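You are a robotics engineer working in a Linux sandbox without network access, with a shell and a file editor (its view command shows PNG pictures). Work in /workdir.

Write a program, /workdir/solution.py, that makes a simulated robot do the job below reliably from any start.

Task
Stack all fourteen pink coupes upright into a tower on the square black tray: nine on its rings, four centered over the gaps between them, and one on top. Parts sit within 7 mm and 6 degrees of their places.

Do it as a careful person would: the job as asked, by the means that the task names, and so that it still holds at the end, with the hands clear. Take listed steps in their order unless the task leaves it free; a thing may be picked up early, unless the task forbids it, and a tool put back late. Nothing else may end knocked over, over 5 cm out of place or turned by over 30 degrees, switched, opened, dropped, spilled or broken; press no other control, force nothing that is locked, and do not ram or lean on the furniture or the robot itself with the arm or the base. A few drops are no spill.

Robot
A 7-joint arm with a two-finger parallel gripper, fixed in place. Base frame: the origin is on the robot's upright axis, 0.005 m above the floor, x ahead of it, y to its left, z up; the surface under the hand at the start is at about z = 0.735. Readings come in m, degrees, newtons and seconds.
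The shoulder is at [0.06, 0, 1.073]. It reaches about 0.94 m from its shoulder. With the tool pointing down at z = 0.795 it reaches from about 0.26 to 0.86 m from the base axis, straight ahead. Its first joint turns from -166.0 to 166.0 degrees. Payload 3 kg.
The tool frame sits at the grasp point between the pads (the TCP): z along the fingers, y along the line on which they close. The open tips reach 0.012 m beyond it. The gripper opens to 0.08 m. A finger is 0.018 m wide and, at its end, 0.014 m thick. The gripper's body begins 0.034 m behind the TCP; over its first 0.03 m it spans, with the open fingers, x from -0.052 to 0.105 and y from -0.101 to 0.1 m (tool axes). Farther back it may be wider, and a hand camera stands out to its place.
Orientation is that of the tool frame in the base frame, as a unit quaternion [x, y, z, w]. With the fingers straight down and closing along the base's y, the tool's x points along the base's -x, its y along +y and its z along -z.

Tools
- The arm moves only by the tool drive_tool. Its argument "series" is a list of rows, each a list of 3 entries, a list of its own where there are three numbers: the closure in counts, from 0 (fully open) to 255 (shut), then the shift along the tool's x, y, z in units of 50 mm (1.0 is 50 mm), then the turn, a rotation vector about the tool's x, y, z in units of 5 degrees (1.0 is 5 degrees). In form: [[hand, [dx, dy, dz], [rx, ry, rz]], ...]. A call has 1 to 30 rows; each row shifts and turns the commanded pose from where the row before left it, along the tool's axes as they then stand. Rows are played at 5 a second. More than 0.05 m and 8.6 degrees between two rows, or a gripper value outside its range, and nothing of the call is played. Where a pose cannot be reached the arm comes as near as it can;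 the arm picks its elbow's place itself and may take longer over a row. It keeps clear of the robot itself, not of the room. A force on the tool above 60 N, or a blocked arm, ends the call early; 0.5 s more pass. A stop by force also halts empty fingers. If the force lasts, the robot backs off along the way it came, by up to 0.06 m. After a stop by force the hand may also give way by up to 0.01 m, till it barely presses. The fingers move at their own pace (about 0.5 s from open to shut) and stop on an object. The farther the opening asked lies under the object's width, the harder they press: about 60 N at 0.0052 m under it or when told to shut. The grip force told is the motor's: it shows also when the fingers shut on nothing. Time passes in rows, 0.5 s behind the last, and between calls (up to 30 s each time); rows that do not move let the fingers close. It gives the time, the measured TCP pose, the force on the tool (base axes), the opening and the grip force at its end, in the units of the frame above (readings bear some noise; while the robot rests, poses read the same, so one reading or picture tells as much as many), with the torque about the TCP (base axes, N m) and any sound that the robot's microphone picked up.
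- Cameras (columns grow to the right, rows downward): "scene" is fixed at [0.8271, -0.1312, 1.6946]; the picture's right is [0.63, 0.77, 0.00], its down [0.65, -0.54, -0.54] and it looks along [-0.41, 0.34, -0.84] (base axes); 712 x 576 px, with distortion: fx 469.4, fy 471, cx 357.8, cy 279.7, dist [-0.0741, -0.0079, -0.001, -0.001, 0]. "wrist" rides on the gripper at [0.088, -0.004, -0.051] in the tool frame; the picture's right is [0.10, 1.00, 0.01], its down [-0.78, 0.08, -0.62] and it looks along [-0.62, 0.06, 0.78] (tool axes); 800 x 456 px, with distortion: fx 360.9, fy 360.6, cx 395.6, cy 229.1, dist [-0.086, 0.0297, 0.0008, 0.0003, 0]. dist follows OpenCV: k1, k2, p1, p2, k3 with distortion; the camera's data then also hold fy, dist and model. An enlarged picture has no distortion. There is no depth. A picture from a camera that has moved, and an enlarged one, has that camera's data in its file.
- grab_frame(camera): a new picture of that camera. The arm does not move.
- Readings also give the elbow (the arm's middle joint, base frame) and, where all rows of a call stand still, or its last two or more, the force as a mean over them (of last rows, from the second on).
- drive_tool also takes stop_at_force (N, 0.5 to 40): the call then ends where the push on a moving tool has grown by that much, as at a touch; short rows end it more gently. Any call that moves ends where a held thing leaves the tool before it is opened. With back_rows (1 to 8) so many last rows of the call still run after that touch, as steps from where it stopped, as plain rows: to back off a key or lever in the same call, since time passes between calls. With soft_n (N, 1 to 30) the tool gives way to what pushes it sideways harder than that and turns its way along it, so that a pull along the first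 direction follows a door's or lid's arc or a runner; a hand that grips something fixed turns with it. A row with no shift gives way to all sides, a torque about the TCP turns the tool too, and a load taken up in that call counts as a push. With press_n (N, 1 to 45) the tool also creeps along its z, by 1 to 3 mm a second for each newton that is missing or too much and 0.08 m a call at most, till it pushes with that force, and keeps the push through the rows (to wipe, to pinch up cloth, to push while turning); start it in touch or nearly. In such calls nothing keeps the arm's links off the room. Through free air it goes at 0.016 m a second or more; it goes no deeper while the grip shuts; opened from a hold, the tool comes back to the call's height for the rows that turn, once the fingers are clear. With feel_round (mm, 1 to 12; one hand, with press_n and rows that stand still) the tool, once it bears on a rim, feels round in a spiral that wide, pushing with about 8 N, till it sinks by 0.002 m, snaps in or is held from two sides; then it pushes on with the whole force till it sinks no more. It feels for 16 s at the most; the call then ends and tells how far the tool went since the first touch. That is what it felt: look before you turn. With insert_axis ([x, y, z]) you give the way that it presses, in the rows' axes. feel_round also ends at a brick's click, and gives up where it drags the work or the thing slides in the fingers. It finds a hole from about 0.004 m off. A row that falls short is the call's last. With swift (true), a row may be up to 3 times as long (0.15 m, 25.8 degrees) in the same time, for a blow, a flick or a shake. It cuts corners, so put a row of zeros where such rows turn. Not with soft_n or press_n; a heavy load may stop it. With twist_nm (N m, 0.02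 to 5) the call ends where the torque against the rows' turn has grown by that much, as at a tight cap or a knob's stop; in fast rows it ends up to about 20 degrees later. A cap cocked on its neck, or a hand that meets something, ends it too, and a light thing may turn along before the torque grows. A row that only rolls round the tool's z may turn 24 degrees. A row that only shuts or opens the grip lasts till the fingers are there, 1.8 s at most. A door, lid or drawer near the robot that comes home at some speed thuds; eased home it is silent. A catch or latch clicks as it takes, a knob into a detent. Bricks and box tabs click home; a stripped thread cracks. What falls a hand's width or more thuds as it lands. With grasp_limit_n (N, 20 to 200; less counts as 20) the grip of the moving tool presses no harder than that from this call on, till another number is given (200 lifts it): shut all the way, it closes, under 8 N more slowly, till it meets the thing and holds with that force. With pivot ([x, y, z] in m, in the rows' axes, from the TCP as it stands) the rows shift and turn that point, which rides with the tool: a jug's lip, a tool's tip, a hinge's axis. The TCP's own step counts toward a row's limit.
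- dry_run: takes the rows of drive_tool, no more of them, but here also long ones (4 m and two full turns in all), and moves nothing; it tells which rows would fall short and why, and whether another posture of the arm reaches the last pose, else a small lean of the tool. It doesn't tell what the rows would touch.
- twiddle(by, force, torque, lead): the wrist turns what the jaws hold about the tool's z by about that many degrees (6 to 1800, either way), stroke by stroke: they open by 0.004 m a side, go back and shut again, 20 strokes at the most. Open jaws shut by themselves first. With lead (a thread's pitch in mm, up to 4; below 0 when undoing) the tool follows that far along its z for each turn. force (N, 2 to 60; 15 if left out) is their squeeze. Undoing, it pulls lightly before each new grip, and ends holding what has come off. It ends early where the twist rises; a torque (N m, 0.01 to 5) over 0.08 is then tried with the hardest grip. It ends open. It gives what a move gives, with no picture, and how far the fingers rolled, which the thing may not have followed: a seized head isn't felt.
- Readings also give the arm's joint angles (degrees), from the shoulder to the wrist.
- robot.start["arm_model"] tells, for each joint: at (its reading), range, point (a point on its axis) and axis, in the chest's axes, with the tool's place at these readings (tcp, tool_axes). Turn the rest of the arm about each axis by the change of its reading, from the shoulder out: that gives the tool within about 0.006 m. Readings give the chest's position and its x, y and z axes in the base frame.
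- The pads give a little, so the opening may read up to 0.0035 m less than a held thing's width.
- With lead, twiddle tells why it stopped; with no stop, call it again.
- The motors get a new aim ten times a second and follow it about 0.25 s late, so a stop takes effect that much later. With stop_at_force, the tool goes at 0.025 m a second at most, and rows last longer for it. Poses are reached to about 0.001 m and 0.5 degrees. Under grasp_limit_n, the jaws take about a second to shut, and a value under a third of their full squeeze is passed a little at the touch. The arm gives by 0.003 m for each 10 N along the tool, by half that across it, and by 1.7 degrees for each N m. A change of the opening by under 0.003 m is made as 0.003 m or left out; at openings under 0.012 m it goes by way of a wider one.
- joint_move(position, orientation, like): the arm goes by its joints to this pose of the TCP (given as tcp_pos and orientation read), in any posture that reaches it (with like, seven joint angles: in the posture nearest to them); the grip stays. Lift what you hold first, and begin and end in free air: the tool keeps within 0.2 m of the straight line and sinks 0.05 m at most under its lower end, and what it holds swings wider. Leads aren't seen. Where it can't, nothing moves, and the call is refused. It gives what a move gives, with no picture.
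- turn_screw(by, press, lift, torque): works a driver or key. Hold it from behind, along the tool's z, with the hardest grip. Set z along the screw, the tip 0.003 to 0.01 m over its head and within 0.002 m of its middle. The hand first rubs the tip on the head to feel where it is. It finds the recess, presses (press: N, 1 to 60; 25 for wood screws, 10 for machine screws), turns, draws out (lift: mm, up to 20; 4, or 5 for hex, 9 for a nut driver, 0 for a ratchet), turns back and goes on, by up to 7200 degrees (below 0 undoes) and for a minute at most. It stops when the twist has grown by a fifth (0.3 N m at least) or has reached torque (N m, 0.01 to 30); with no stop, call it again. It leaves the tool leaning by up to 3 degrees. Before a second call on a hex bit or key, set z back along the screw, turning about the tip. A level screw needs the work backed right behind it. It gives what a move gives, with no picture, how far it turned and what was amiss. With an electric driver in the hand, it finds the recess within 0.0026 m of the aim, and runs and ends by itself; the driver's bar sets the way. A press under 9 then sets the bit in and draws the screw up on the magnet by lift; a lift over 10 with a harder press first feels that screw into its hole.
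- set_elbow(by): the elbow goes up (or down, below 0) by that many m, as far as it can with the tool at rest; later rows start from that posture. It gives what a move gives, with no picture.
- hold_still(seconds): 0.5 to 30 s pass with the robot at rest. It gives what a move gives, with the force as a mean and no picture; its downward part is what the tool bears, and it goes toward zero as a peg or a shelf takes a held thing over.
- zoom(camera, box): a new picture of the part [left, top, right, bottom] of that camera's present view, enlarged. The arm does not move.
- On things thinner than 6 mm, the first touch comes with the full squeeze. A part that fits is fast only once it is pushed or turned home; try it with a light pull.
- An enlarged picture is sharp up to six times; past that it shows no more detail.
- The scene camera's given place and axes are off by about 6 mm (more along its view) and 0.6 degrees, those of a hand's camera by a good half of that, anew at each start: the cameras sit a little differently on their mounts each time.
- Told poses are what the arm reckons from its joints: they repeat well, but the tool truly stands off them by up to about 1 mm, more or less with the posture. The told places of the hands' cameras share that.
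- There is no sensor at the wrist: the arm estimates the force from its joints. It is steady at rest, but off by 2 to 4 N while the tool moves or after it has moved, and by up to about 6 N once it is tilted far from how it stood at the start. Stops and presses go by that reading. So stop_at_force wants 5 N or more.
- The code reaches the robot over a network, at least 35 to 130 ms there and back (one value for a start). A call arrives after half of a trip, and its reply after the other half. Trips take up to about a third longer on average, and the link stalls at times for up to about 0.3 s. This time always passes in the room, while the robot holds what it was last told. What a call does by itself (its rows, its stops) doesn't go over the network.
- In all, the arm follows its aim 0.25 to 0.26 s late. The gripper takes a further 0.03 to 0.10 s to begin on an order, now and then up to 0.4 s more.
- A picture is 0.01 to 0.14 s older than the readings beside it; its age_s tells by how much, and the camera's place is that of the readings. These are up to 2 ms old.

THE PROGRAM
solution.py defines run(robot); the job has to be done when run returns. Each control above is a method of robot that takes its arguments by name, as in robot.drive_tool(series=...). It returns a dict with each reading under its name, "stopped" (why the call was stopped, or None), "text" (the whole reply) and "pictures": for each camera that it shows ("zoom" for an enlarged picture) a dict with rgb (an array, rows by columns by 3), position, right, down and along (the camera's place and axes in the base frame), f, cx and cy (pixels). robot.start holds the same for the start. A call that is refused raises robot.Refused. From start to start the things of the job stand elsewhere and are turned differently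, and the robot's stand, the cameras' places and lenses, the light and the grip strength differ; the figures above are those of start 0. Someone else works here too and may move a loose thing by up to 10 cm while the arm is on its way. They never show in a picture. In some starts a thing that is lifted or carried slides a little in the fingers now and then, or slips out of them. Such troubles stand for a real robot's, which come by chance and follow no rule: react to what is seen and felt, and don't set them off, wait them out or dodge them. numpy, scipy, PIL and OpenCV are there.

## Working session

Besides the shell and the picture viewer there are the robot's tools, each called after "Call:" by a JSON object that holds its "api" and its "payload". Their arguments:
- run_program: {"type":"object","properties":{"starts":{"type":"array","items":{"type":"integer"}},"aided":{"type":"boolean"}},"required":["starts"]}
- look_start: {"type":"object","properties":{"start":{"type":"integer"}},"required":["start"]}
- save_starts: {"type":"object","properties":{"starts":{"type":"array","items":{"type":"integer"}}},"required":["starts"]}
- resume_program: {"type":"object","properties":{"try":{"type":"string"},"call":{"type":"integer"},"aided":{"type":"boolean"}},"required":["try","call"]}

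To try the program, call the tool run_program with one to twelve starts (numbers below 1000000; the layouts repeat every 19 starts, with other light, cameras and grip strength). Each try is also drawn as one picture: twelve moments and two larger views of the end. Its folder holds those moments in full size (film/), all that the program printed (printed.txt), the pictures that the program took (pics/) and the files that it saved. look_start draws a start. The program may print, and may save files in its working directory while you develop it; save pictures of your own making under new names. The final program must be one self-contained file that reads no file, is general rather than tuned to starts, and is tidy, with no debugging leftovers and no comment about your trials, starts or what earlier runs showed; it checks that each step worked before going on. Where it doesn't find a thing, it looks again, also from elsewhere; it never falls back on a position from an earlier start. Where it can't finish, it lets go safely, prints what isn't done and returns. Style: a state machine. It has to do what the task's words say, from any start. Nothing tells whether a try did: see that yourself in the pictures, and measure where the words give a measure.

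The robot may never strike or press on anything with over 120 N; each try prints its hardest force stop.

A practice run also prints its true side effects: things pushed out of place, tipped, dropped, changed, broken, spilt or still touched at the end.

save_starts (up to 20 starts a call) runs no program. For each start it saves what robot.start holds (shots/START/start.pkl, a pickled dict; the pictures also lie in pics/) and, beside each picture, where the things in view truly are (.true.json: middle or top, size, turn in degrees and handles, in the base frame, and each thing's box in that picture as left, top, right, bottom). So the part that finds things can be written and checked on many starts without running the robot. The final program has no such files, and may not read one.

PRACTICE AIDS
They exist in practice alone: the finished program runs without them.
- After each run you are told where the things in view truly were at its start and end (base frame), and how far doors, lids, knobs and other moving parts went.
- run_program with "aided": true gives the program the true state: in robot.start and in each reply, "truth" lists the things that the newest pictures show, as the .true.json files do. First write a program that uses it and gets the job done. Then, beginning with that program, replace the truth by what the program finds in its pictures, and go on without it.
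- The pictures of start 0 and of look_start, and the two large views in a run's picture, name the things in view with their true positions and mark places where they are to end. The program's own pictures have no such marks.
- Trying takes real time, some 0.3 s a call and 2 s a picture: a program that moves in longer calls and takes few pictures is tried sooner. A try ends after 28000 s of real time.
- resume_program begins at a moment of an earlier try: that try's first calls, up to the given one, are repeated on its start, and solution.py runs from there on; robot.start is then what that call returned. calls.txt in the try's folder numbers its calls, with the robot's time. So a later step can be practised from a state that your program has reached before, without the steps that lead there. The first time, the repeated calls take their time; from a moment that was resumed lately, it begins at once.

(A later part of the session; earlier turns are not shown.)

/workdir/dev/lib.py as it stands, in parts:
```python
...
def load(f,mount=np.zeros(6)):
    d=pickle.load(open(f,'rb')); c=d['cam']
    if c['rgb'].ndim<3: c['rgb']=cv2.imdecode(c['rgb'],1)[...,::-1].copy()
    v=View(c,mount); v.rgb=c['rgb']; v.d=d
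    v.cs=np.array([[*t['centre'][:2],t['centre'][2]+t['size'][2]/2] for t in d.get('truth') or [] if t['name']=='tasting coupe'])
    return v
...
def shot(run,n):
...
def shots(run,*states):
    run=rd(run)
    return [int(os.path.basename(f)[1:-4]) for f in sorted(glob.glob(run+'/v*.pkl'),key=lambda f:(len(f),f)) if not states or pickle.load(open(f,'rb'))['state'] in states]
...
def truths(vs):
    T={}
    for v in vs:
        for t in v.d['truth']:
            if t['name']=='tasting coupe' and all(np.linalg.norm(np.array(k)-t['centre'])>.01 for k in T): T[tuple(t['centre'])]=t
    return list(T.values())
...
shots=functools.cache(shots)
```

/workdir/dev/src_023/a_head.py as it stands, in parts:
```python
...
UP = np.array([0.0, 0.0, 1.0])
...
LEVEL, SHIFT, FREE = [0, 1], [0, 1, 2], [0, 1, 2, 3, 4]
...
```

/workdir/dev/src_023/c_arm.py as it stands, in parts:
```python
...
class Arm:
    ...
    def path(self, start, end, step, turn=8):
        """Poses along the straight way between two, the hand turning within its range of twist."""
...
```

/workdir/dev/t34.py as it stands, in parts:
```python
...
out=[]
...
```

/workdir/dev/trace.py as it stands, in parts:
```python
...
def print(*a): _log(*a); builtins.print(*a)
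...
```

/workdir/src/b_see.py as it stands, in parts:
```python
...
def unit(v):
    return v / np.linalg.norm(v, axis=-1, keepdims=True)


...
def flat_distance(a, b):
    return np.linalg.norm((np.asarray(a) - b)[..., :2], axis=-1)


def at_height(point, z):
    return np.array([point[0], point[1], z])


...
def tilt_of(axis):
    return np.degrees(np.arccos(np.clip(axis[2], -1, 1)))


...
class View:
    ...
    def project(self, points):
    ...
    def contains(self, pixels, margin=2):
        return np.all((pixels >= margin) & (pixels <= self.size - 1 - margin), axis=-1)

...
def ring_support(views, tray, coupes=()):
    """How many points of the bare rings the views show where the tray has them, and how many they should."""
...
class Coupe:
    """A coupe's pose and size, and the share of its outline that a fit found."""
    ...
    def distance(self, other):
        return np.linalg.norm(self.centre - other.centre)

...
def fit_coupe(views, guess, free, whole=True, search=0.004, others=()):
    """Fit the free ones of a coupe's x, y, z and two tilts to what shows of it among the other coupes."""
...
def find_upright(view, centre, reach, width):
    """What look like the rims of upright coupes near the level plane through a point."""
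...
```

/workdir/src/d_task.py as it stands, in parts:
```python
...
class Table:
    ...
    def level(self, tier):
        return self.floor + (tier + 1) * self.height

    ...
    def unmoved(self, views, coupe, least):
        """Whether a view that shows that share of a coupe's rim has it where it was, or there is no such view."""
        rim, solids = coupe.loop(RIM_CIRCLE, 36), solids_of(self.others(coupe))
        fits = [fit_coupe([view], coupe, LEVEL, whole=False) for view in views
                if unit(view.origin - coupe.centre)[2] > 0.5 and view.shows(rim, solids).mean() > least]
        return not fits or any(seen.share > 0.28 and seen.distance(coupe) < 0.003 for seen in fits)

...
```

View /tmp/a.png

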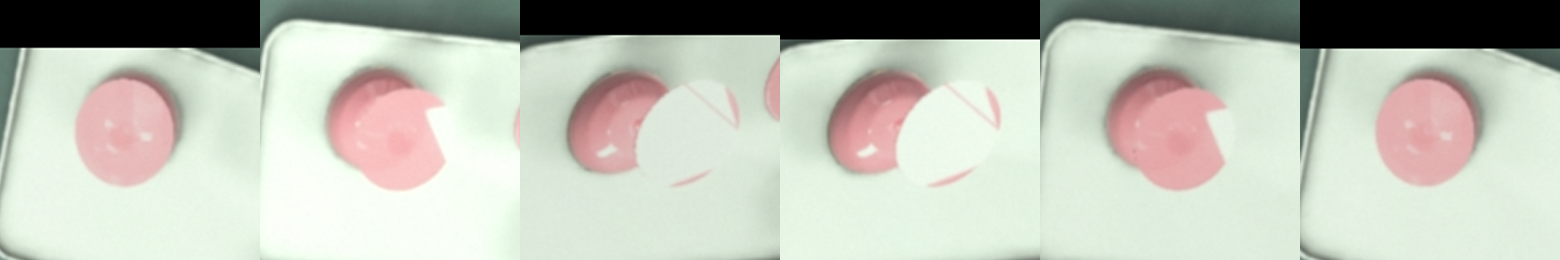

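View /workdir/dev/m.png

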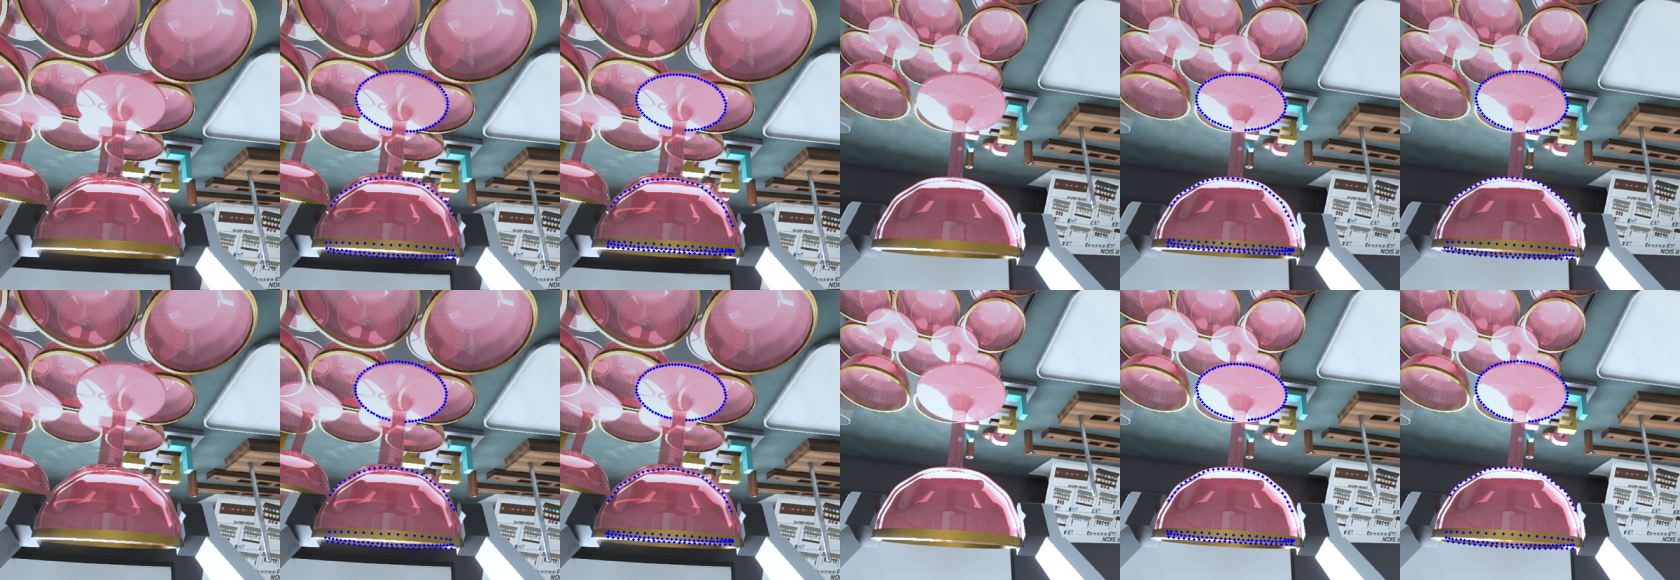

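```bash
cd /workdir/dev; export OMP_NUM_THREADS=1; python3 st.py 70 73 74 75 63 71 | grep -v "STOCK\|HOLD \[.*\] 0.[0-9]*$" | cut -c1-150; cat > t36.py <<'E'
from lib import *
import re
for run in sorted(r for p in sys.argv[1:] for r in glob.glob('/workdir/runs/'+p+'*')):
    n=None
    for l in open(run+'/log.txt'):
        m=re.match(r'  #(\d+) pic',l)
        if m: n=int(m[1])
        if 'CONTRADICTED' in l:
            v=shot(run,n); t=v.table; P=v.target.centre; there,due=ring_support([v],t.tray,t.coupes); out=[]
            T=[k for k in v.d['truth'] or [] if k['name']=='tasting coupe']
            te=lambda c:min([np.linalg.norm((c.centre+c.foot)/2-k['centre'])*1000 for k in T]+[999])
            if flat_distance(P,t.tray.centre)<.15 and due>30 and there<.45*due: out.append(f'rings {there}/{due}')
            for c in t.coupes:
                if c.upright and flat_distance(c.centre,P)<.12 and not t.unmoved([v],c,.85):
                    s=fit_coupe([v],c,LEVEL,whole=False); out.append('moved d%.1f s%.2f true err %.1f elev %.2f'%(s.distance(c)*1000,s.share,te(c),unit(v.origin-c.centre)[2]))
            for s in find_upright(v,at_height(P,t.level(0)),.14,t.width):
                if s.share>.7 and all(s.distance(c)>.008 for c in t.coupes): out.append('new s%.2f true err %.1f'%(s.share,te(s)))
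            print(os.path.basename(run),n,v.d['state'],out)
E
python3 t36.py 024 023 021
```

```text
== 024_start70
169 INJECT row 11 of 18
169 coupe [0.181, 0.58, 0.781] 86
171 CARRY->RECOVER #171 drive t306 [360.9 363.3 943.4] F [0.3, 0.8, -0.5] op 0.0 22.9 injected
265 INJECT row 9 of 20
267 CARRY->RECOVER #267 drive t480 [520.9 125.2 943.5] F [0.7, -1.4, 0.5] op 0.0 15.1 injected
373 next_pick cpu 1.0 ([209.5 551.5 784.1] t86 s0.85, None, slant 88 twist 58 lean 5)
379 laying cpu 0.3 ([234.7 507.5 783.6] t86 s0.00, None, slant 88 twist -6 lean 2)
387 coupe [0.25, 0.546, 0.781] 87
413 next_pick cpu 1.4 ([234.1 509.8 783.2] t88 s0.84, None, slant 48 twist 175 lean 40)
419 GRASP->RECOVER #419 drive t740 [233.4 521.3 809.9] F [4.4, -1.1, -0.3] op 0.0731 0.0 stopped in row 8: the arm was blocked (forearm on something o
444 next_pick cpu 1.2 ([233.9 509.9 783.5] t88 s0.83, None, slant 48 twist 175 lean 40)
450 GRASP->RECOVER #450 drive t794 [233.3 520.9 810.3] F [3.6, 0.0, 0.3] op 0.0731 0.0 stopped in row 8: the arm was blocked (forearm on something out
475 next_pick cpu 1.2 ([234.2 509.9 783.1] t88 s0.85, None, slant 48 twist 175 lean 40)
481 GRASP->RECOVER #481 drive t849 [233.8 521.8 809.2] F [2.1, -1.3, 1.5] op 0.0731 0.1 stopped in row 8: the arm was blocked (forearm on something ou
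505 parking cpu 0.9 ([310.7 482.8 832.5] t0 s0.56, None, slant 0 twist -8 lean 0)
523 parking cpu 0.7 ([226.4 467.5 832.5] t0 s0.68, None, slant 0 twist -25 lean 0)
541 parking cpu 0.6 ([582.8 129.5 832.5] t0 s0.68, None, slant 0 twist 31 lean 0)
559 parking cpu 0.6 ([560.1 53.3 832.5] t0 s0.78, None, slant 0 twist 39 lean 0)
576 parking cpu 0.6 ([211.5 610. 832.5] t0 s0.57, None, slant 0 twist -31 lean 0)
587 next_pick cpu 1.4 ([323.9 353.5 831.5] t4 s0.59, None, slant 0 twist -8 lean 4)
593 parking cpu 0.4 ([633.2 51.8 832.5] t0 s0.65, None, slant 0 twist 40 lean 0)
756 next_pick cpu 0.9 ([234.2 510. 783.2] t88 s0.82, None, slant 48 twist 175 lean 40)
763 parking cpu 0.5 ([226.4 467.5 832.5] t0 s0.68, None, slant 48 twist -25 lean 48)
784 SET_DOWN->RECOVER #784 drive t1401 [227.5 470.3 843.9] F [3.6, -0.3, 0.7] op 0.0605 19.3 out of reach, approached as far as the arm can: row 1 (ro
803 parking cpu 0.5 ([310.7 482.8 832.5] t0 s0.56, None, slant 45 twist -62 lean 45)
830 next_pick cpu 0.0 None
847 next_pick cpu 0.0 None
== 024_start73
129 INJECT row 10 of 13
129 coupe [0.257, 0.547, 0.768] 81
131 CARRY->RECOVER #131 drive t235 [383.4 437.5 934.2] F [0.6, 2.2, 1.2] op 0.0 15.7 injected
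170 INJECT row 7 of 14
170 coupe [0.466, 0.237, 0.768] 82
172 CARRY->RECOVER #172 drive t306 [524.1 261.2 934.5] F [0.4, 2.0, 1.8] op 0.0 12.3 injected
195 next_pick cpu 0.9 ([500.8 231.6 774.9] t81 s0.70, None, slant 80 twist 144 lean 1)
201 laying cpu 0.0 ([551.9 173.5 771.7] t86 s0.00, None, slant 80 twist -2 lean 6)
210 coupe [0.589, 0.181, 0.77] 87
249 APPROACH->RECOVER fit [ 65.9 528.4 815.9] t0 s0.07 d [-5. 1.2 0. ]
371 next_pick cpu 1.0 ([552.8 171.7 772.8] t87 s0.79, None, slant 40 twist 175 lean 47)
379 parking cpu 0.6 ([507.9 206. 815.9] t0 s0.67, None, slant 40 twist 25 lean 40)
383 parking cpu 0.6 ([507.9 206. 815.9] t0 s0.67, None, slant 37 twist 26 lean 37)
447 next_pick cpu 0.7 ([220.3 540.7 774.6] t82 s0.77, None, slant 32 twist 116 lean 50)
454 parking cpu 0.5 ([507.9 206. 815.9] t0 s0.67, None, slant 32 twist 25 lean 32)
484 next_pick cpu 0.0 None
499 next_pick cpu 0.0 None
== 024_start74
117 INJECT row 8 of 15
117 coupe [0.281, 0.385, 0.777] 83
119 CARRY->RECOVER #119 drive t215 [334.5 331.2 940.7] F [-1.9, 1.2, 0.9] op 0.0006 0.0 injected
141 next_pick cpu 0.4 ([310.8 363.1 778.9] t86 s0.60, None, slant 104 twist -102 lean 18)
143 APPROACH->RECOVER fit [310.2 363. 778.9] t86 s0.35 d [-0.7 -0.1 0. ]
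166 next_pick cpu 0.4 ([310.8 363.1 778.5] t86 s0.59, None, slant 112 twist 79 lean 26)
173 laying cpu 0.0 ([258.1 484.9 781. ] t110 s0.00, None, slant 112 twist 14 lean 42)
180 coupe [0.238, 0.524, 0.78] 87
181 coupe [0.265, 0.517, 0.78] 86
241 INJECT row 5 of 17
241 coupe [0.206, 0.579, 0.78] 86
243 CARRY->RECOVER #243 drive t421 [253.9 519. 941.2] F [-1.4, 1.0, -1.0] op 0.0 0.0 injected
404 next_pick cpu 1.2 ([181.9 548.8 782.8] t87 s0.83, None, slant 40 twist 156 lean 47)
412 parking cpu 0.6 ([531.5 148.5 828.2] t0 s0.77, None, slant 40 twist 27 lean 40)
466 next_pick cpu 1.0 ([256.1 480.6 781.6] t87 s0.78, None, slant 88 twist 11 lean 1)
472 laying cpu 0.3 ([165.4 480.6 781. ] t86 s0.00, None, slant 88 twist -38 lean 2)
481 coupe [0.193, 0.507, 0.782] 82
501 next_pick cpu 0.7 ([162.6 483. 787.4] t82 s0.82, None, slant 32 twist 141 lean 50)
509 parking cpu 0.5 ([531.5 148.5 828.2] t0 s0.77, None, slant 32 twist 27 lean 32)
513 parking cpu 0.4 ([531.5 148.5 828.2] t0 s0.77, None, slant 30 twist 26 lean 30)
553 next_pick cpu 0.0 None
568 next_pick cpu 0.0 None
== 024_start75
61 APPROACH->RECOVER fit [306.2 530. 814.6] t0 s0.12 d [-1.5 0.5 0. ]
204 coupe [0.757, 0.145, 0.771] 86
205 CARRY->RECOVER #205 drive t351 [790.7 115.6 900.3] F [-0.5, 1.7, -1.4] op 0.0312 0.0 stopped in row 5: the held thing left the tool
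277 INJECT row 10 of 19
277 coupe [0.368, 0.669, 0.781] 166
279 CARRY->RECOVER #279 drive t483 [369. 516.1 980.3] F [0.4, 0.5, -1.4] op 0.0 15.3 injected
338 next_pick cpu 2.3 ([729.9 167.7 774.1] t86 s0.74, None, slant 88 twist -54 lean 2)
344 laying cpu 0.5 ([285.8 512.2 772. ] t86 s0.00, None, slant 88 twist -5 lean 2)
352 coupe [0.303, 0.544, 0.771] 87
376 next_pick cpu 1.5 ([286.1 513.8 772.1] t87 s0.67, None, slant 40 twist 174 lean 47)
384 parking cpu 0.7 ([656.5 283. 814.6] t0 s0.51, None, slant 40 twist 30 lean 40)
388 parking cpu 0.6 ([656.5 283. 814.6] t0 s0.51, None, slant 37 twist 30 lean 37)
421 INJECT row 6 of 14
423 CARRY->RECOVER #423 drive t727 [597.9 304. 980.1] F [-1.2, 0.4, -2.1] op 0.0 2.9 injected
482 next_pick cpu 1.3 ([375.5 668.3 748.8] t166 s0.65, None, slant 144 twist 73 lean 27)
489 laying cpu 0.1 ([164.8 598. 772. ] t110 s0.00, None, slant 144 twist -85 lean 37)
511 SET_DOWN->RECOVER #511 drive t864 [222.1 579.6 783.7] F [0.2, 2.2, 1.4] op 0.0438 17.4
528 laying cpu 0.1 ([729.8 131.2 772. ] t110 s0.00, None, slant 144 twist 79 lean 37)
536 coupe [0.728, 0.159, 0.771] 86
560 next_pick cpu 0.9 ([738.9 126.4 773.7] t87 s0.65, None, slant 40 twist -84 lean 47)
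568 parking cpu 0.4 ([656.5 283. 814.6] t0 s0.51, None, slant 40 twist 30 lean 40)
610 next_pick cpu 0.0 None
625 next_pick cpu 0.0 None
== 024_start63
78 INJECT row 5 of 15
80 CARRY->RECOVER #80 drive t145 [588.7 289.7 940.6] F [2.3, -0.1, 1.4] op 0.0 6.5 injected
170 INJECT row 6 of 18
172 CARRY->RECOVER #172 drive t304 [376.2 503.9 940.8] F [-0.7, -0.4, 1.0] op 0.0 0.1 injected
354 next_pick cpu 0.0 None
370 next_pick cpu 0.0 None
== 024_start71
165 INJECT row 7 of 16
167 CARRY->RECOVER #167 drive t303 [256.4 576.3 942.3] F [1.3, -2.0, -2.3] op 0.0 26.7 injected
252 INJECT row 7 of 17
254 CARRY->RECOVER #254 drive t440 [ 684. 306.2 1017.2] F [1.2, -1.4, -2.9] op 0.0 12.4 injected
340 APPROACH->RECOVER fit [104.2 782. 831.7] t0 s0.12 d [0.8 1.4 0. ]
370 next_pick cpu 0.0 None
385 next_pick cpu 0.0 None
021_start68 168 approach ['moved d3.2 s0.79 true err 4.7 elev 0.58']
023_start62 108 approach ['moved d3.1 s1.00 true err 3.0 elev 0.82']
024_start69 138 approach ['moved d4.0 s0.90 true err 5.1 elev 0.81']
024_start69 156 approach ['moved d3.2 s0.75 true err 3.9 elev 0.57']
024_start69 285 approach ['moved d3.0 s0.65 true err 3.9 elev 0.60']
024_start69 321 approach ['moved d4.1 s0.79 true err 3.9 elev 0.69', 'moved d3.4 s0.83 true err 3.0 elev 0.60']
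024_start69 371 approach ['moved d3.0 s0.81 true err 3.9 elev 0.82']
```

```bash
cd /workdir/dev; export OMP_NUM_THREADS=1; L=../runs/024_start70/log.txt; grep -n "#41[0-9] \|#42[0-2] \|#44[5-9] \|#450 \|#48[0-2] \|#75[5-9] \|#76[0-3] \|#78[0-5] " $L | cut -c1-260; grep "TRAY\|TRUE" $L | sed -n '14,60p' | cut -c1-100; grep -c blocked ../runs/0*/log.txt | grep -v ":0"; grep -n -i "blocked" ../runs/024_start70/calls.txt | head -3; ls ../runs/024_start70/film
```

```text
723:  #410 dry every row is in reach
728:  #411 dry every row is in reach
731:  #412 dry every row is in reach
733:  #413 dry every row is in reach
737:  #414 drive t731 [299.7 421.5 976. ] F [2.3, -0.1, 0.4] op 0.0731 0.1 q [ 37  -8  26 148 -50  28 -93] 
738:  #415 drive t734 [236.7 514.7 861. ] F [3.2, 0.1, 0.4] op 0.0731 0.0 q [  34   22   32  131 -132   16  -59] 
739:  #416 pic
741:  #417 drive t737 [235.9 513.5 808.8] F [2.7, -1.4, 4.0] op 0.0731 0.0 q [  34   30   32  129 -139   22  -54] 
742:  #418 pic
745:  #419 drive t740 [233.4 521.3 809.9] F [4.4, -1.1, -0.3] op 0.0731 0.0 q [  35   31   33  129 -140   23  -54] stopped in row 8: the arm was blocked (forearm on something outside); the commanded pose is now the measured o
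747:  #420 drive t741 [233.2 521.3 809.9] F [3.9, -1.1, -0.4] op 0.0692 0.1 q [  35   31   33  129 -140   23  -54] 
749:  #421 drive t744 [ 233.6  520.7 1122.7] F [2.2, -1.2, -1.1] op 0.0692 0.0 q [  60  -16   10  143  -21   13 -158] 
750:  #422 drive t750 [  27.1  503.4 1122.8] F [-0.5, -1.3, -1.0] op 0.0692 0.0 q [ 49 -13  42 121   9  68  -3] 
802:  #445 drive t785 [298.5 421.7 979.8] F [2.2, -2.4, -2.3] op 0.0731 0.1 q [ 37  -9  26 148 -48  28 -96] 
803:  #446 drive t788 [234.9 515.8 865.1] F [2.2, -1.7, 1.8] op 0.0731 0.0 q [  34   22   32  131 -131   15  -60] 
804:  #447 pic
806:  #448 drive t791 [235.8 513.9 808.2] F [3.1, -2.2, 0.5] op 0.0731 0.0 q [  34   31   33  129 -139   22  -55] 
807:  #449 pic
811:  #450 drive t794 [233.3 520.9 810.3] F [3.6, 0.0, 0.3] op 0.0731 0.0 q [  34   31   33  129 -140   23  -54] stopped in row 8: the arm was blocked (forearm on something outside); the commanded pose is now the measured o
873:  #480 pic
877:  #481 drive t849 [233.8 521.8 809.2] F [2.1, -1.3, 1.5] op 0.0731 0.1 q [  34   31   33  129 -141   23  -54] stopped in row 8: the arm was blocked (forearm on something outside); the commanded pose is now the measured o
879:  #482 drive t850 [233.9 521.8 809.2] F [2.0, -1.3, 1.6] op 0.0692 0.1 q [  34   31   33  129 -141   23  -54] 
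1384:  #755 dry every row is in reach
1386:  #756 dry every row is in reach
1390:  #757 drive t1343 [236.6 515.  863.5] F [1.7, -0.7, 2.9] op 0.0739 0.1 q [  59   19    8  128 -140   10  -45] 
1391:  #758 pic
1393:  #759 drive t1346 [235.4 514.8 807.4] F [1.5, -0.5, 2.5] op 0.0739 0.0 q [  56   27   12  127 -147   16  -38] 
1394:  #760 pic
1397:  #761 drive t1349 [235.3 513.7 783.2] F [1.6, -0.7, 1.1] op 0.0739 0.0 q [  55   31   14  126 -150   18  -36] 
1398:  #762 drive t1350 [235.4 513.6 783.1] F [2.3, 1.0, 0.8] op 0.0605 20.0 q [  55   31   14  126 -149   18  -36] 
1401:  #763 dry every row is in reach
1424:  #780 drive t1394 [227.8 470.  842.4] F [3.0, 0.1, 0.9] op 0.0605 19.3 q [128  38 -45 153  15 -33  37] stopped in row 1: the arm was blocked (arm near the robot's body); the commanded pose is now the measured one
1425:  #781 pic
1427:  #782 drive t1395 [227.7 470.  842.4] F [2.9, 0.1, 1.0] op 0.0605 19.1 q [128  38 -45 153  15 -33  37] 
1428:  #783 drive t1400 [227.7 470.  842.4] F [3.0, 0.1, 0.9] op 0.0605 19.2 q [128  38 -45 153  15 -33  37] 
1429:  #784 drive t1401 [227.5 470.3 843.9] F [3.6, -0.3, 0.7] op 0.0605 19.3 q [128  38 -46 153  15 -33  37]  out of reach, approached as far as the arm can: row 1 (row 1: the arm would meet the robot's body; short by 0.011 m and 0.0 degrees)
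1432:  #785 drive t1401 [227.5 470.2 843.9] F [3.7, -0.3, 0.8] op 0.0605 19.2 q [128  38 -46 153  15 -33  37]  out of reach, approached as far as the arm can: row 1 (row 1: the arm would meet the robot's body; short by 0.023 m and 0.0 degrees)
  TRUE tasting coupe [0.181, 0.58, 0.781] 86
  TRAY moved False [357.7 299.9 752.9] 34.3 64.75
  TRUE tasting coupe [0.447, 0.283, 0.792] 0
  TRUE tasting coupe [0.266, 0.317, 0.792] 0
  TRUE tasting coupe [0.34, 0.21, 0.792] 0
  TRAY moved False [357.7 299.9 752.9] 34.3 64.75
  TRUE tasting coupe [0.577, 0.048, 0.793] 0
  TRAY moved False [357.7 299.9 752.9] 34.3 64.75
  TRUE tasting coupe [0.366, 0.344, 0.872] 0
  TRUE push pop stand [0.813, 0.107, 0.79] 0
  TRUE tasting coupe [0.402, 0.291, 0.872] 0
  TRUE tasting coupe [0.312, 0.308, 0.872] 0
  TRUE sign base [0.233, 0.788, 0.847] 0
  TRUE tasting coupe [0.349, 0.256, 0.872] 0
  TRAY moved False [357.7 299.9 752.9] 34.3 64.75
  TRUE tasting coupe [0.25, 0.546, 0.781] 87
  TRAY moved False [357.7 299.9 752.9] 34.3 64.75
  TRAY moved False [357.7 299.9 752.9] 34.3 64.75
  TRUE tasting coupe [0.315, 0.309, 0.872] 0
  TRAY moved False [357.7 299.9 752.9] 34.3 64.75
  TRUE tasting coupe [0.323, 0.353, 0.792] 0
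  TRAY moved False [357.7 299.9 752.9] 34.3 64.75
  TRUE tasting coupe [0.31, 0.483, 0.793] 0
  TRUE tasting coupe [0.226, 0.468, 0.793] 0
  TRUE tasting coupe [0.582, 0.129, 0.793] 0
  TRUE tasting coupe [0.559, 0.052, 0.793] 0
  TRUE tasting coupe [0.211, 0.61, 0.793] 0
  TRUE tasting coupe [0.634, 0.048, 0.793] 0
  TRAY moved False [357.7 299.9 752.9] 34.3 64.75
  TRAY moved False [357.7 299.9 752.9] 34.3 64.75
  TRAY moved False [357.7 299.9 752.9] 34.3 64.75
  TRAY moved False [357.7 299.9 752.9] 34.3 64.75
  TRUE tasting coupe [0.357, 0.3, 0.952] 0
  TRAY moved False [357.7 299.9 752.9] 34.3 64.75
../runs/024_start70/log.txt:5
00_0s.png
01_39s.png
02_95s.png
03_150s.png
04_238s.png
05_339s.png
06_524s.png
07_734s.png
08_938s.png
09_1096s.png
10_1351s.png
11_1498s.png
```

View /workdir/runs/024_start70/film.png

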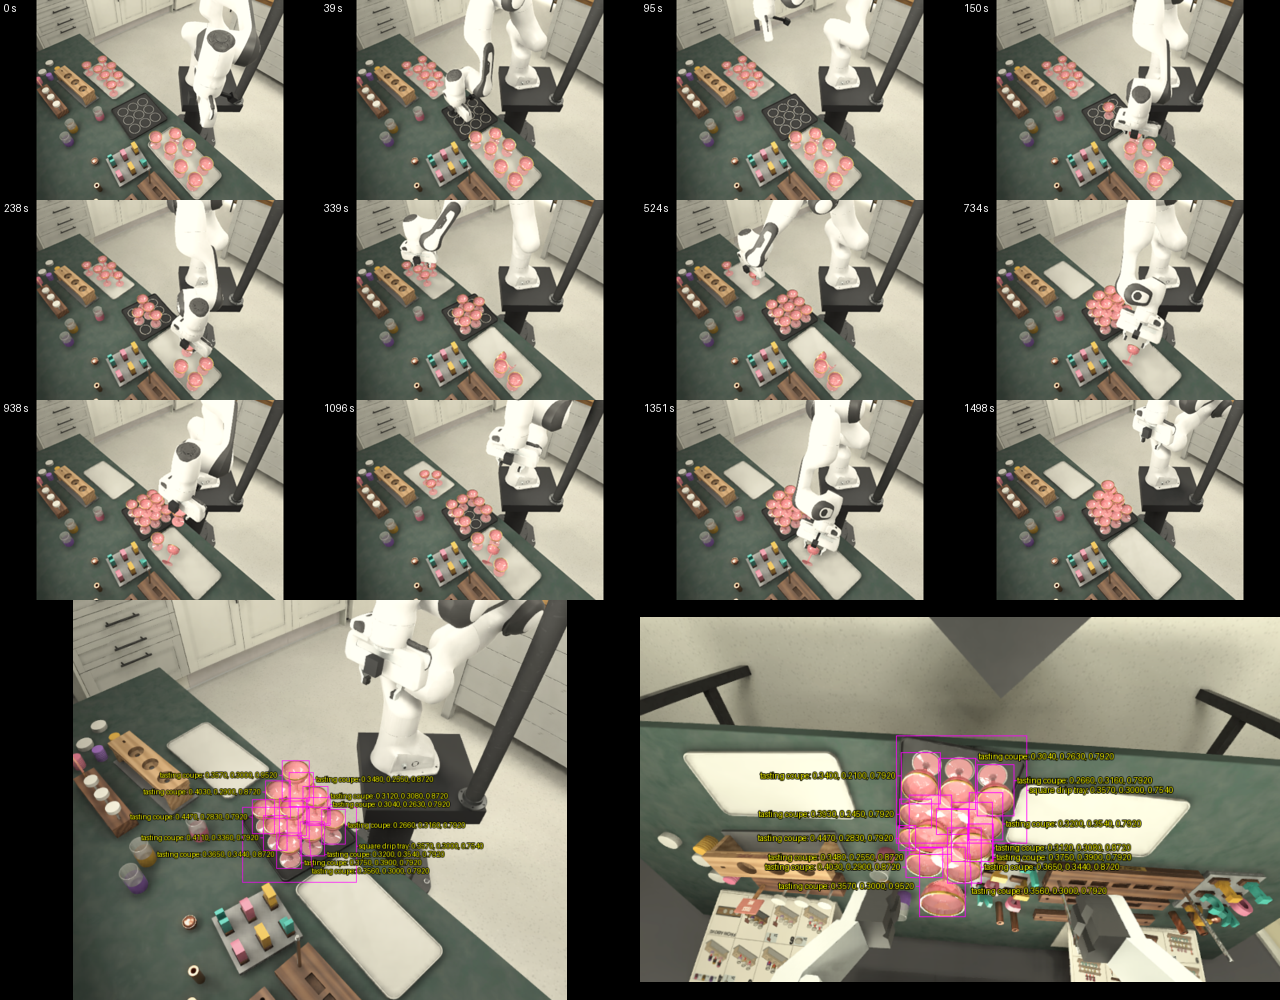

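```bash
cd /workdir/dev; export OMP_NUM_THREADS=1; cat > t37.py <<'E'
from lib import *
import re
S=pickle.load(open(sorted(glob.glob('/workdir/shots/*/start.pkl'))[0],'rb')); M=S['arm_model']; C=np.array(S['chest position'])
def fk(q):
    P=np.vstack([M['point'],M['tcp']]).astype(float); A=np.array(M['axis'],float)
    for i in range(7):
        R=Rotation.from_rotvec(A[i]*np.radians(q[i]-M['at'][i])); P[i+1:]=R.apply(P[i+1:]-P[i])+P[i]
        if i<6: A[i+1:]=R.apply(A[i+1:])
    return P+C,A
if __name__=='__main__':
  print(M['range'])
  for q in ([35,31,33,129,-140,23,-54],[55,31,14,126,-150,18,-36],[128,38,-45,153,15,-33,37]):
    P,A=fk(q); print('tcp',P[7]*1000,'wrist',P[5]*1000,'axis6',A[5],'elbow',P[3]*1000,'ends',(P[5]+.129*A[5])*1000,(P[5]-.129*A[5])*1000,'flange d',np.linalg.norm(P[6]-P[1]))
  out=[]
  for f in glob.glob('/workdir/runs/02[0-9]_*/log.txt'):
    L=open(f).read().split('\n')
    for a,l in zip(L,L[1:]):
        m=re.search(r' q \[(.*?)\]',l)
        if m and a in('GRASP','RELEASE'):
            q=list(map(int,m[1].split())); P,A=fk(q); lean=min(tilt_of(A[6]),tilt_of(-A[6]))
            fl=P[7]+.21*A[6]*np.sign(A[6][2])
            if lean>25: out.append([np.linalg.norm(fl-P[1])*1000,lean,*q,min((P[5]+s*.129*A[5])[2] for s in(1,-1))*1000-45])
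  for o in sorted(out)[:26]: print(np.round(o).astype(int))
  print(len(out))
E
python3 t37.py; grep "CAL \|TRAY" ../runs/024_start69/log.txt | head -6;  grep -h "CAL " ../runs/024_start7[0-5]/log.txt | grep "\[.*,.*,.*,.*,.*,.*,.*\]"
```

```text
[[-164.0, 164.0], [-99.0, 99.0], [-164.0, 164.0], [6.0, 174.0], [-164.0, 164.0], [-33.0, 179.0], [-209.0, 119.0]]
tcp [226.66 520.71 807.7 ] wrist [ 238.17  412.48 1004.62] axis6 [ 0.34 -0.82 -0.47] elbow [ 216.19  164.22 1308.09] ends [281.87 307.22 944.2 ] [ 194.46  517.75 1065.03] flange d 0.5188185077929344
tcp [225.38 511.27 777.65] wrist [229.64 428.42 986.78] axis6 [ 0.59 -0.75 -0.31] elbow [ 176.43  201.   1302.48] ends [305.72 332.12 947.08] [ 153.55  524.72 1026.49] flange d 0.5228672407788142
tcp [228.12 469.78 840.41] wrist [126.56 294.34 937.99] axis6 [-0.86  0.26 -0.43] elbow [ -41.99  225.48 1285.92] ends [ 15.02 328.17 882.72] [238.11 260.52 993.25] flange d 0.46540549117963914
[ 344   49   47   16  -29  150  130   42 -158  930]
[ 379   49   56   23  -33  142  139   40 -153  914]
[ 395   37   56   22  -36  140  120   29 -135  924]
[ 396   37    2   23   24  134  132   12 -160  953]
[ 401   40  123  -52 -114  150   31  -21  -97  851]
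[ 404   45   60   26  -12  139 -119   32  -14  906]
[ 408   47  -16   34   30  132 -164   31  -29  878]
[ 409   30   66   25  -37  138  112   24 -122  916]
[ 410   30   67   26  -45  139  109   27 -118  921]
[ 411   49   73   25   11  139 -122   42  -22  900]
[ 413   47   26   27   20  138 -126   42  -26  893]
[ 415   41   29   21   -2  135  121   24 -144  930]
[ 416   45   38   29  -14  134 -129   28  -14  906]
[ 421   38   63   26  -35  136  118   32 -130  912]
[422  40  77  35 -30 145   1 -33  22 847]
[ 427   41   35   31   33  129 -140   23  -54  899]
[ 429   39   55   31   14  126 -150   18  -36  902]
[ 429   44  -14   40   36  126 -164   24  -39  861]
[ 435   37   31   25   -8  129  124   17 -142  921]
[ 442   47   34   37   29  125 -160   28  -32  874]
[ 463   40   32   30   -5  122  131   17 -143  911]
[ 464   47   66   32   13  126 -129   33  -37  885]
[ 471   47   41   39   20  118 -160   24  -28  874]
[472  38 -76 -40 140 137  -5 -22  45 844]
[ 473   38   28   29   -6  123  117   17 -133  908]
[ 475   38   41   30  -19  124  116   23 -128  902]
63
FIND_TRAY
  CAL [ 0.8 -1.3 -4.  -6.6  9.  -1.4] [463.6 449.3 749.7] 37.62 63.82 [(99), (100), (100), (95)]
  CAL [ 1.4 -1.  -3.  -6.   7.6 -1. ] [463.7 449.3 749.7] 37.57 63.64 [(99), (100), (100), (95), (100)]
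  CAL [ 1.4 -0.9 -2.6 -5.8  7.7 -0.9] [463.6 449.3 749.6] 37.58 63.58 [(99), (100), (100), (95), (100), (100)]
  CAL [ 1.2 -1.1 -2.5 -5.4  8.2  0.1] [463.5 449.3 749.1] 37.53 63.66 [(99), (100), (100), (95), (100), (100), (94)]
  TRAY moved False [463.5 449.3 749.1] 37.5 63.66
  CAL [-1.9  1.2  1.2  1.8 -0.9  0.7] [415.1 294.5 753.2] 35.24 64.68 [(100), (100), (100), (97), (100), (100), (12)]
  CAL [-1.8  1.1  1.1  1.6 -1.5  3.2] [357.7 299.9 752.9] 34.35 64.75 [(100), (100), (100), (97), (100), (100), (100)]
  CAL [ 0.3  2.2 -0.8  0.9  2.4 -5. ] [491.2 477.1 752. ] 59.34 64.78 [(100), (100), (100), (99), (95), (95), (96)]
  CAL [-0.3 -3.3  0.6 -0.4 -2.1 -2.8] [542.3 351.4 743.3] 35.98 64.39 [(100), (100), (100), (96), (100), (100), (99)]
  CAL [ 0.3  0.1  1.6  1.3 -2.3 -6. ] [361.2 357.3 743.9] 29.61 58.57 [(100), (100), (100), (99), (100), (96), (75)]
  CAL [-2.7  1.1 -4.2 -6.7 -0.2 -0.8] [393.2 352.3 751.6] 49.50 62.36 [(100), (100), (100), (94), (100), (100), (12)]
  CAL [-3.   1.1 -4.4 -6.4  0.6  0. ] [358.7 290.9 751.4] 51.44 62.44 [(100), (100), (100), (95), (100), (100), (100)]
  CAL [ 2.7  1.1 -1.2  5.4  5.9 -1.3] [471.1 378.2 745.3] 45.89 56.37 [(100), (100), (100), (98), (100), (100), (100)]
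```

```bash
cd /workdir/dev; export OMP_NUM_THREADS=1; python3 - <<'E'
import glob,re,numpy as np
for f in sorted(glob.glob('/workdir/runs/02[0134]_*/log.txt')):
    st=None;k=0;D=[[],[]]
    for l in open(f):
        if l[0].isupper(): st=l.strip();k=0
        m=re.search(r'fit .* s([\d.]+) d \[(.*)\]',l)
        if m and st=='APPROACH':
            if float(m[1])>.38: D[k].append(np.linalg.norm(list(map(float,m[2].split()))))
            k+=1
    print(f.split('/')[-2][-2:],'%.1f/%.1f'%(max(D[0],default=0),max(D[1],default=0)),end='  ')
E
grep -n "^APPROACH" -A6 ../runs/024_start69/log.txt | grep "fit" | cut -c1-90 | head -24;  grep -m1 STOCK ../runs/024_start69/log.txt
```

```text
54 4.6/1.2  56 1.7/1.7  57 1.4/0.7  58 2.0/1.0  59 1.3/0.7  60 1.6/1.3  61 1.5/1.1  62 0.0/0.0  63 1.4/0.8  64 1.7/1.5  65 1.1/0.7  66 4.0/0.8  67 1.8/1.2  68 1.9/2.0  62 2.2/0.8  63 1.1/0.9  69 3.9/0.9  70 2.7/0.9  71 1.1/1.1  72 1.4/1.1  73 1.7/1.2  74 3.0/0.8  75 1.6/1.3  62-  fit [641.5 314.3 827.4] t0 s0.72 d [0.3 0.7 0. ]
65-  fit [641.9 314.7 827.4] t0 s0.80 d [0.5 0.4 0. ]
95-  fit [604.  251.8 827.4] t0 s0.81 d [0.2 0.8 0. ]
98-  fit [604.5 252.3 827.4] t0 s0.85 d [0.5 0.5 0. ]
128-  fit [306.9 639.9 827.4] t0 s0.71 d [ 0.3 -0.1  0. ]
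131-  fit [307.3 640.4 827.4] t0 s0.78 d [0.3 0.5 0. ]
174-  fit [302.8 630.8 781.2] t86 s0.58 d [ 0.3 -1.5  0. ]
177-  fit [302.6 631.3 781.2] t86 s0.55 d [-0.2  0.4  0. ]
230-  fit [393.8 670.5 827.4] t0 s0.72 d [2.3 3.2 0. ]
258-  fit [239.4 699.  827.4] t0 s0.74 d [1.8 1.3 0. ]
286-  fit [693.4 234.7 827.4] t0 s0.72 d [0.1 0.4 0. ]
289-  fit [693.5 234.6 827.4] t0 s0.83 d [ 0.  -0.1  0. ]
319-  fit [643.8 159.7 827.4] t0 s0.81 d [-0.8  0.6  0. ]
322-  fit [644.3 160.2 827.4] t0 s0.84 d [0.5 0.6 0. ]
352-  fit [393.7 670.2 827.4] t0 s0.79 d [ 0.6 -0.4  0. ]
355-  fit [393.9 670.5 827.4] t0 s0.78 d [0.2 0.2 0. ]
385-  fit [734.9 154.9 827.4] t0 s0.79 d [-0.9  0.3  0. ]
388-  fit [735.  154.9 827.4] t0 s0.82 d [0.1 0.1 0. ]
426-  fit [673.7  83.7 827.4] t0 s0.77 d [-0.7  0.6  0. ]
429-  fit [673.7  84.2 827.4] t0 s0.82 d [-0.   0.4  0. ]
459-  fit [178.8 763.3 827.4] t0 s0.75 d [1.7 0.8 0. ]
462-  fit [179.1 763.2 827.4] t0 s0.81 d [ 0.3 -0.   0. ]
492-  fit [239.6 698.9 827.4] t0 s0.90 d [ 0.5 -0.1  0. ]
521-  fit [759.7  81.8 827.4] t0 s0.68 d [-1.2  0.9  0. ]
  STOCK 14 changed True cpu 3.1 [644.6 159.1 827.4] t0 s0.76|[674.4  83.1 827.4] t0 s0.74|[237.5 697.7 827.4] t0 s0.72|[177.1 762.5 827.4] t0 s0.72|[306.6 640.  827.4] t0 s0.70|[760.9  80.9 827.4] t0 s0.69|[735.8 154.6 827.4] t0 s0.69|[693.3 234.3 827.4] t0 s0.66|[603.9 251.  827.4] t0 s0.64|[641.2 313.6 827.4] t0 s0.56|[391.5 667.3 827.4] t0 s0.52|[326.3 724.3 827.4] t0 s0.52|[254.7 777.1 827.4] t0 s0.45|[211.8 845.1 827.4] t0 s0.41
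```

```bash
cd /workdir/dev; export OMP_NUM_THREADS=1; cat > t38.py <<'E'
from lib import *
for run in map(int,sys.argv[1:]):
    vs=[shot(run,n) for n in shots(run,'survey')[:7]]; t=vs[0].table; T=truths(vs); print(run)
    for v in vs:
        E=[]
        for k in T:
            c=Coupe(at_height(k['centre'],t.level(0)),UP,t.width)
            if v.contains(v.project(c.centre),30):
                s=fit_coupe([v],c,LEVEL,whole=False,search=.006)
                if s.share>.6: E.append([*(s.centre-c.centre)[:2]*1000])
        print(' ',v.n,len(E),np.mean(E,0) if E else '',np.std(E,0) if E else '')
E
python3 t38.py 69 54 66 74; sed -n '/^SURVEY/,/STOCK/p' ../runs/024_start69/log.txt | head -20 | grep -v pic | cut -c1-150
```

```text
69
  24 3 [-1.02 -0.07] [0.46 0.18]
  26 3 [-1.6  -0.14] [0.36 0.6 ]
  28 5 [-0.47 -0.18] [1.83 0.81]
  30 9 [ 0.13 -0.52] [2.48 0.65]
  32 9 [-0.13 -0.7 ] [1.7  0.49]
  34 7 [ 0.32 -0.47] [0.79 0.3 ]
  36 7 [-0.65 -0.79] [0.67 0.24]
54
  22 6 [0.24 1.75] [0.19 0.57]
  24 6 [0.3  1.21] [0.28 0.43]
  26 9 [0.97 1.44] [1.07 0.74]
  28 13 [1.92 0.44] [1.56 0.86]
  30 8 [ 2.84 -0.68] [1.08 0.83]
  32 6 [ 2.28 -0.86] [0.84 0.41]
  34 6 [ 1.64 -0.8 ] [0.66 0.38]
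66
  22 6 [0.58 0.87] [0.35 0.35]
  24 7 [0.06 0.75] [0.48 0.33]
  26 8 [-0.05  0.62] [0.83 0.27]
  28 11 [0.31 0.77] [1.06 0.35]
  30 8 [1.56 0.47] [0.73 0.3 ]
  32 7 [1.12 0.44] [0.29 0.31]
  34 5 [0.82 0.59] [0.25 0.27]
74
  43 7 [0.07 0.44] [0.44 0.62]
  45 7 [0.45 0.4 ] [0.48 0.62]
  47 9 [0.3  0.79] [1.22 0.58]
  49 14 [-0.69  1.07] [1.62 0.61]
  51 10 [-0.65  1.14] [1.11 0.57]
  53 6 [-1.42  1.28] [0.47 0.59]
  56 6 [-0.72  0.66] [0.35 0.47]
SURVEY
  #22 drive t46 [ 461.5  449.5 1119.2] F [-1.7, 1.4, 0.0] op 0.0201 0.1 q [ 50   8  -2 101   0  71   0] 
  TRUE serving tray [0.276, 0.718, 0.751] 0
  #23 drive t49 [ 142.   592.9 1117.6] F [-2.2, 0.7, 0.1] op 0.0201 0.0 q [ 66   7  17 103  -3  70   1] 
  #25 drive t50 [ 221.3  495.  1118.8] F [-1.2, 0.2, 0.0] op 0.0201 0.1 q [ 59  -7  12 119   2  68  -3] 
  #27 drive t52 [ 297.   407.  1119.4] F [-1.8, 2.4, 1.6] op 0.0201 0.1 q [ 58 -15   2 128   1  67  -2] 
  #29 drive t53 [ 372.4  329.1 1118.6] F [-1.6, 1.3, -0.1] op 0.0201 0.1 q [ 51 -18  -4 131  -1  67   0] 
  #31 drive t55 [ 455.2  257.5 1119.5] F [-1.1, 1.6, 0.4] op 0.0201 0.1 q [ 44 -15 -10 128  -3  67   1] 
  #33 drive t56 [ 545.4  189.3 1118.9] F [-2.8, 2.3, 0.0] op 0.0201 0.1 q [ 37  -7 -15 119  -2  68   0] 
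  #35 drive t58 [ 645.5  118.9 1119.6] F [-1.2, 2.4, 0.3] op 0.0201 0.0 q [ 31   7 -20 103   3  70  -3] 
  TRAY moved False [463.5 449.3 749.1] 37.5 63.66
  STOCK 14 changed True cpu 3.1 [644.6 159.1 827.4] t0 s0.76|[674.4  83.1 827.4] t0 s0.74|[237.5 697.7 827.4] t0 s0.72|[177.1 762.5 827.4] t0 s0.72|[3
SURVEY
```

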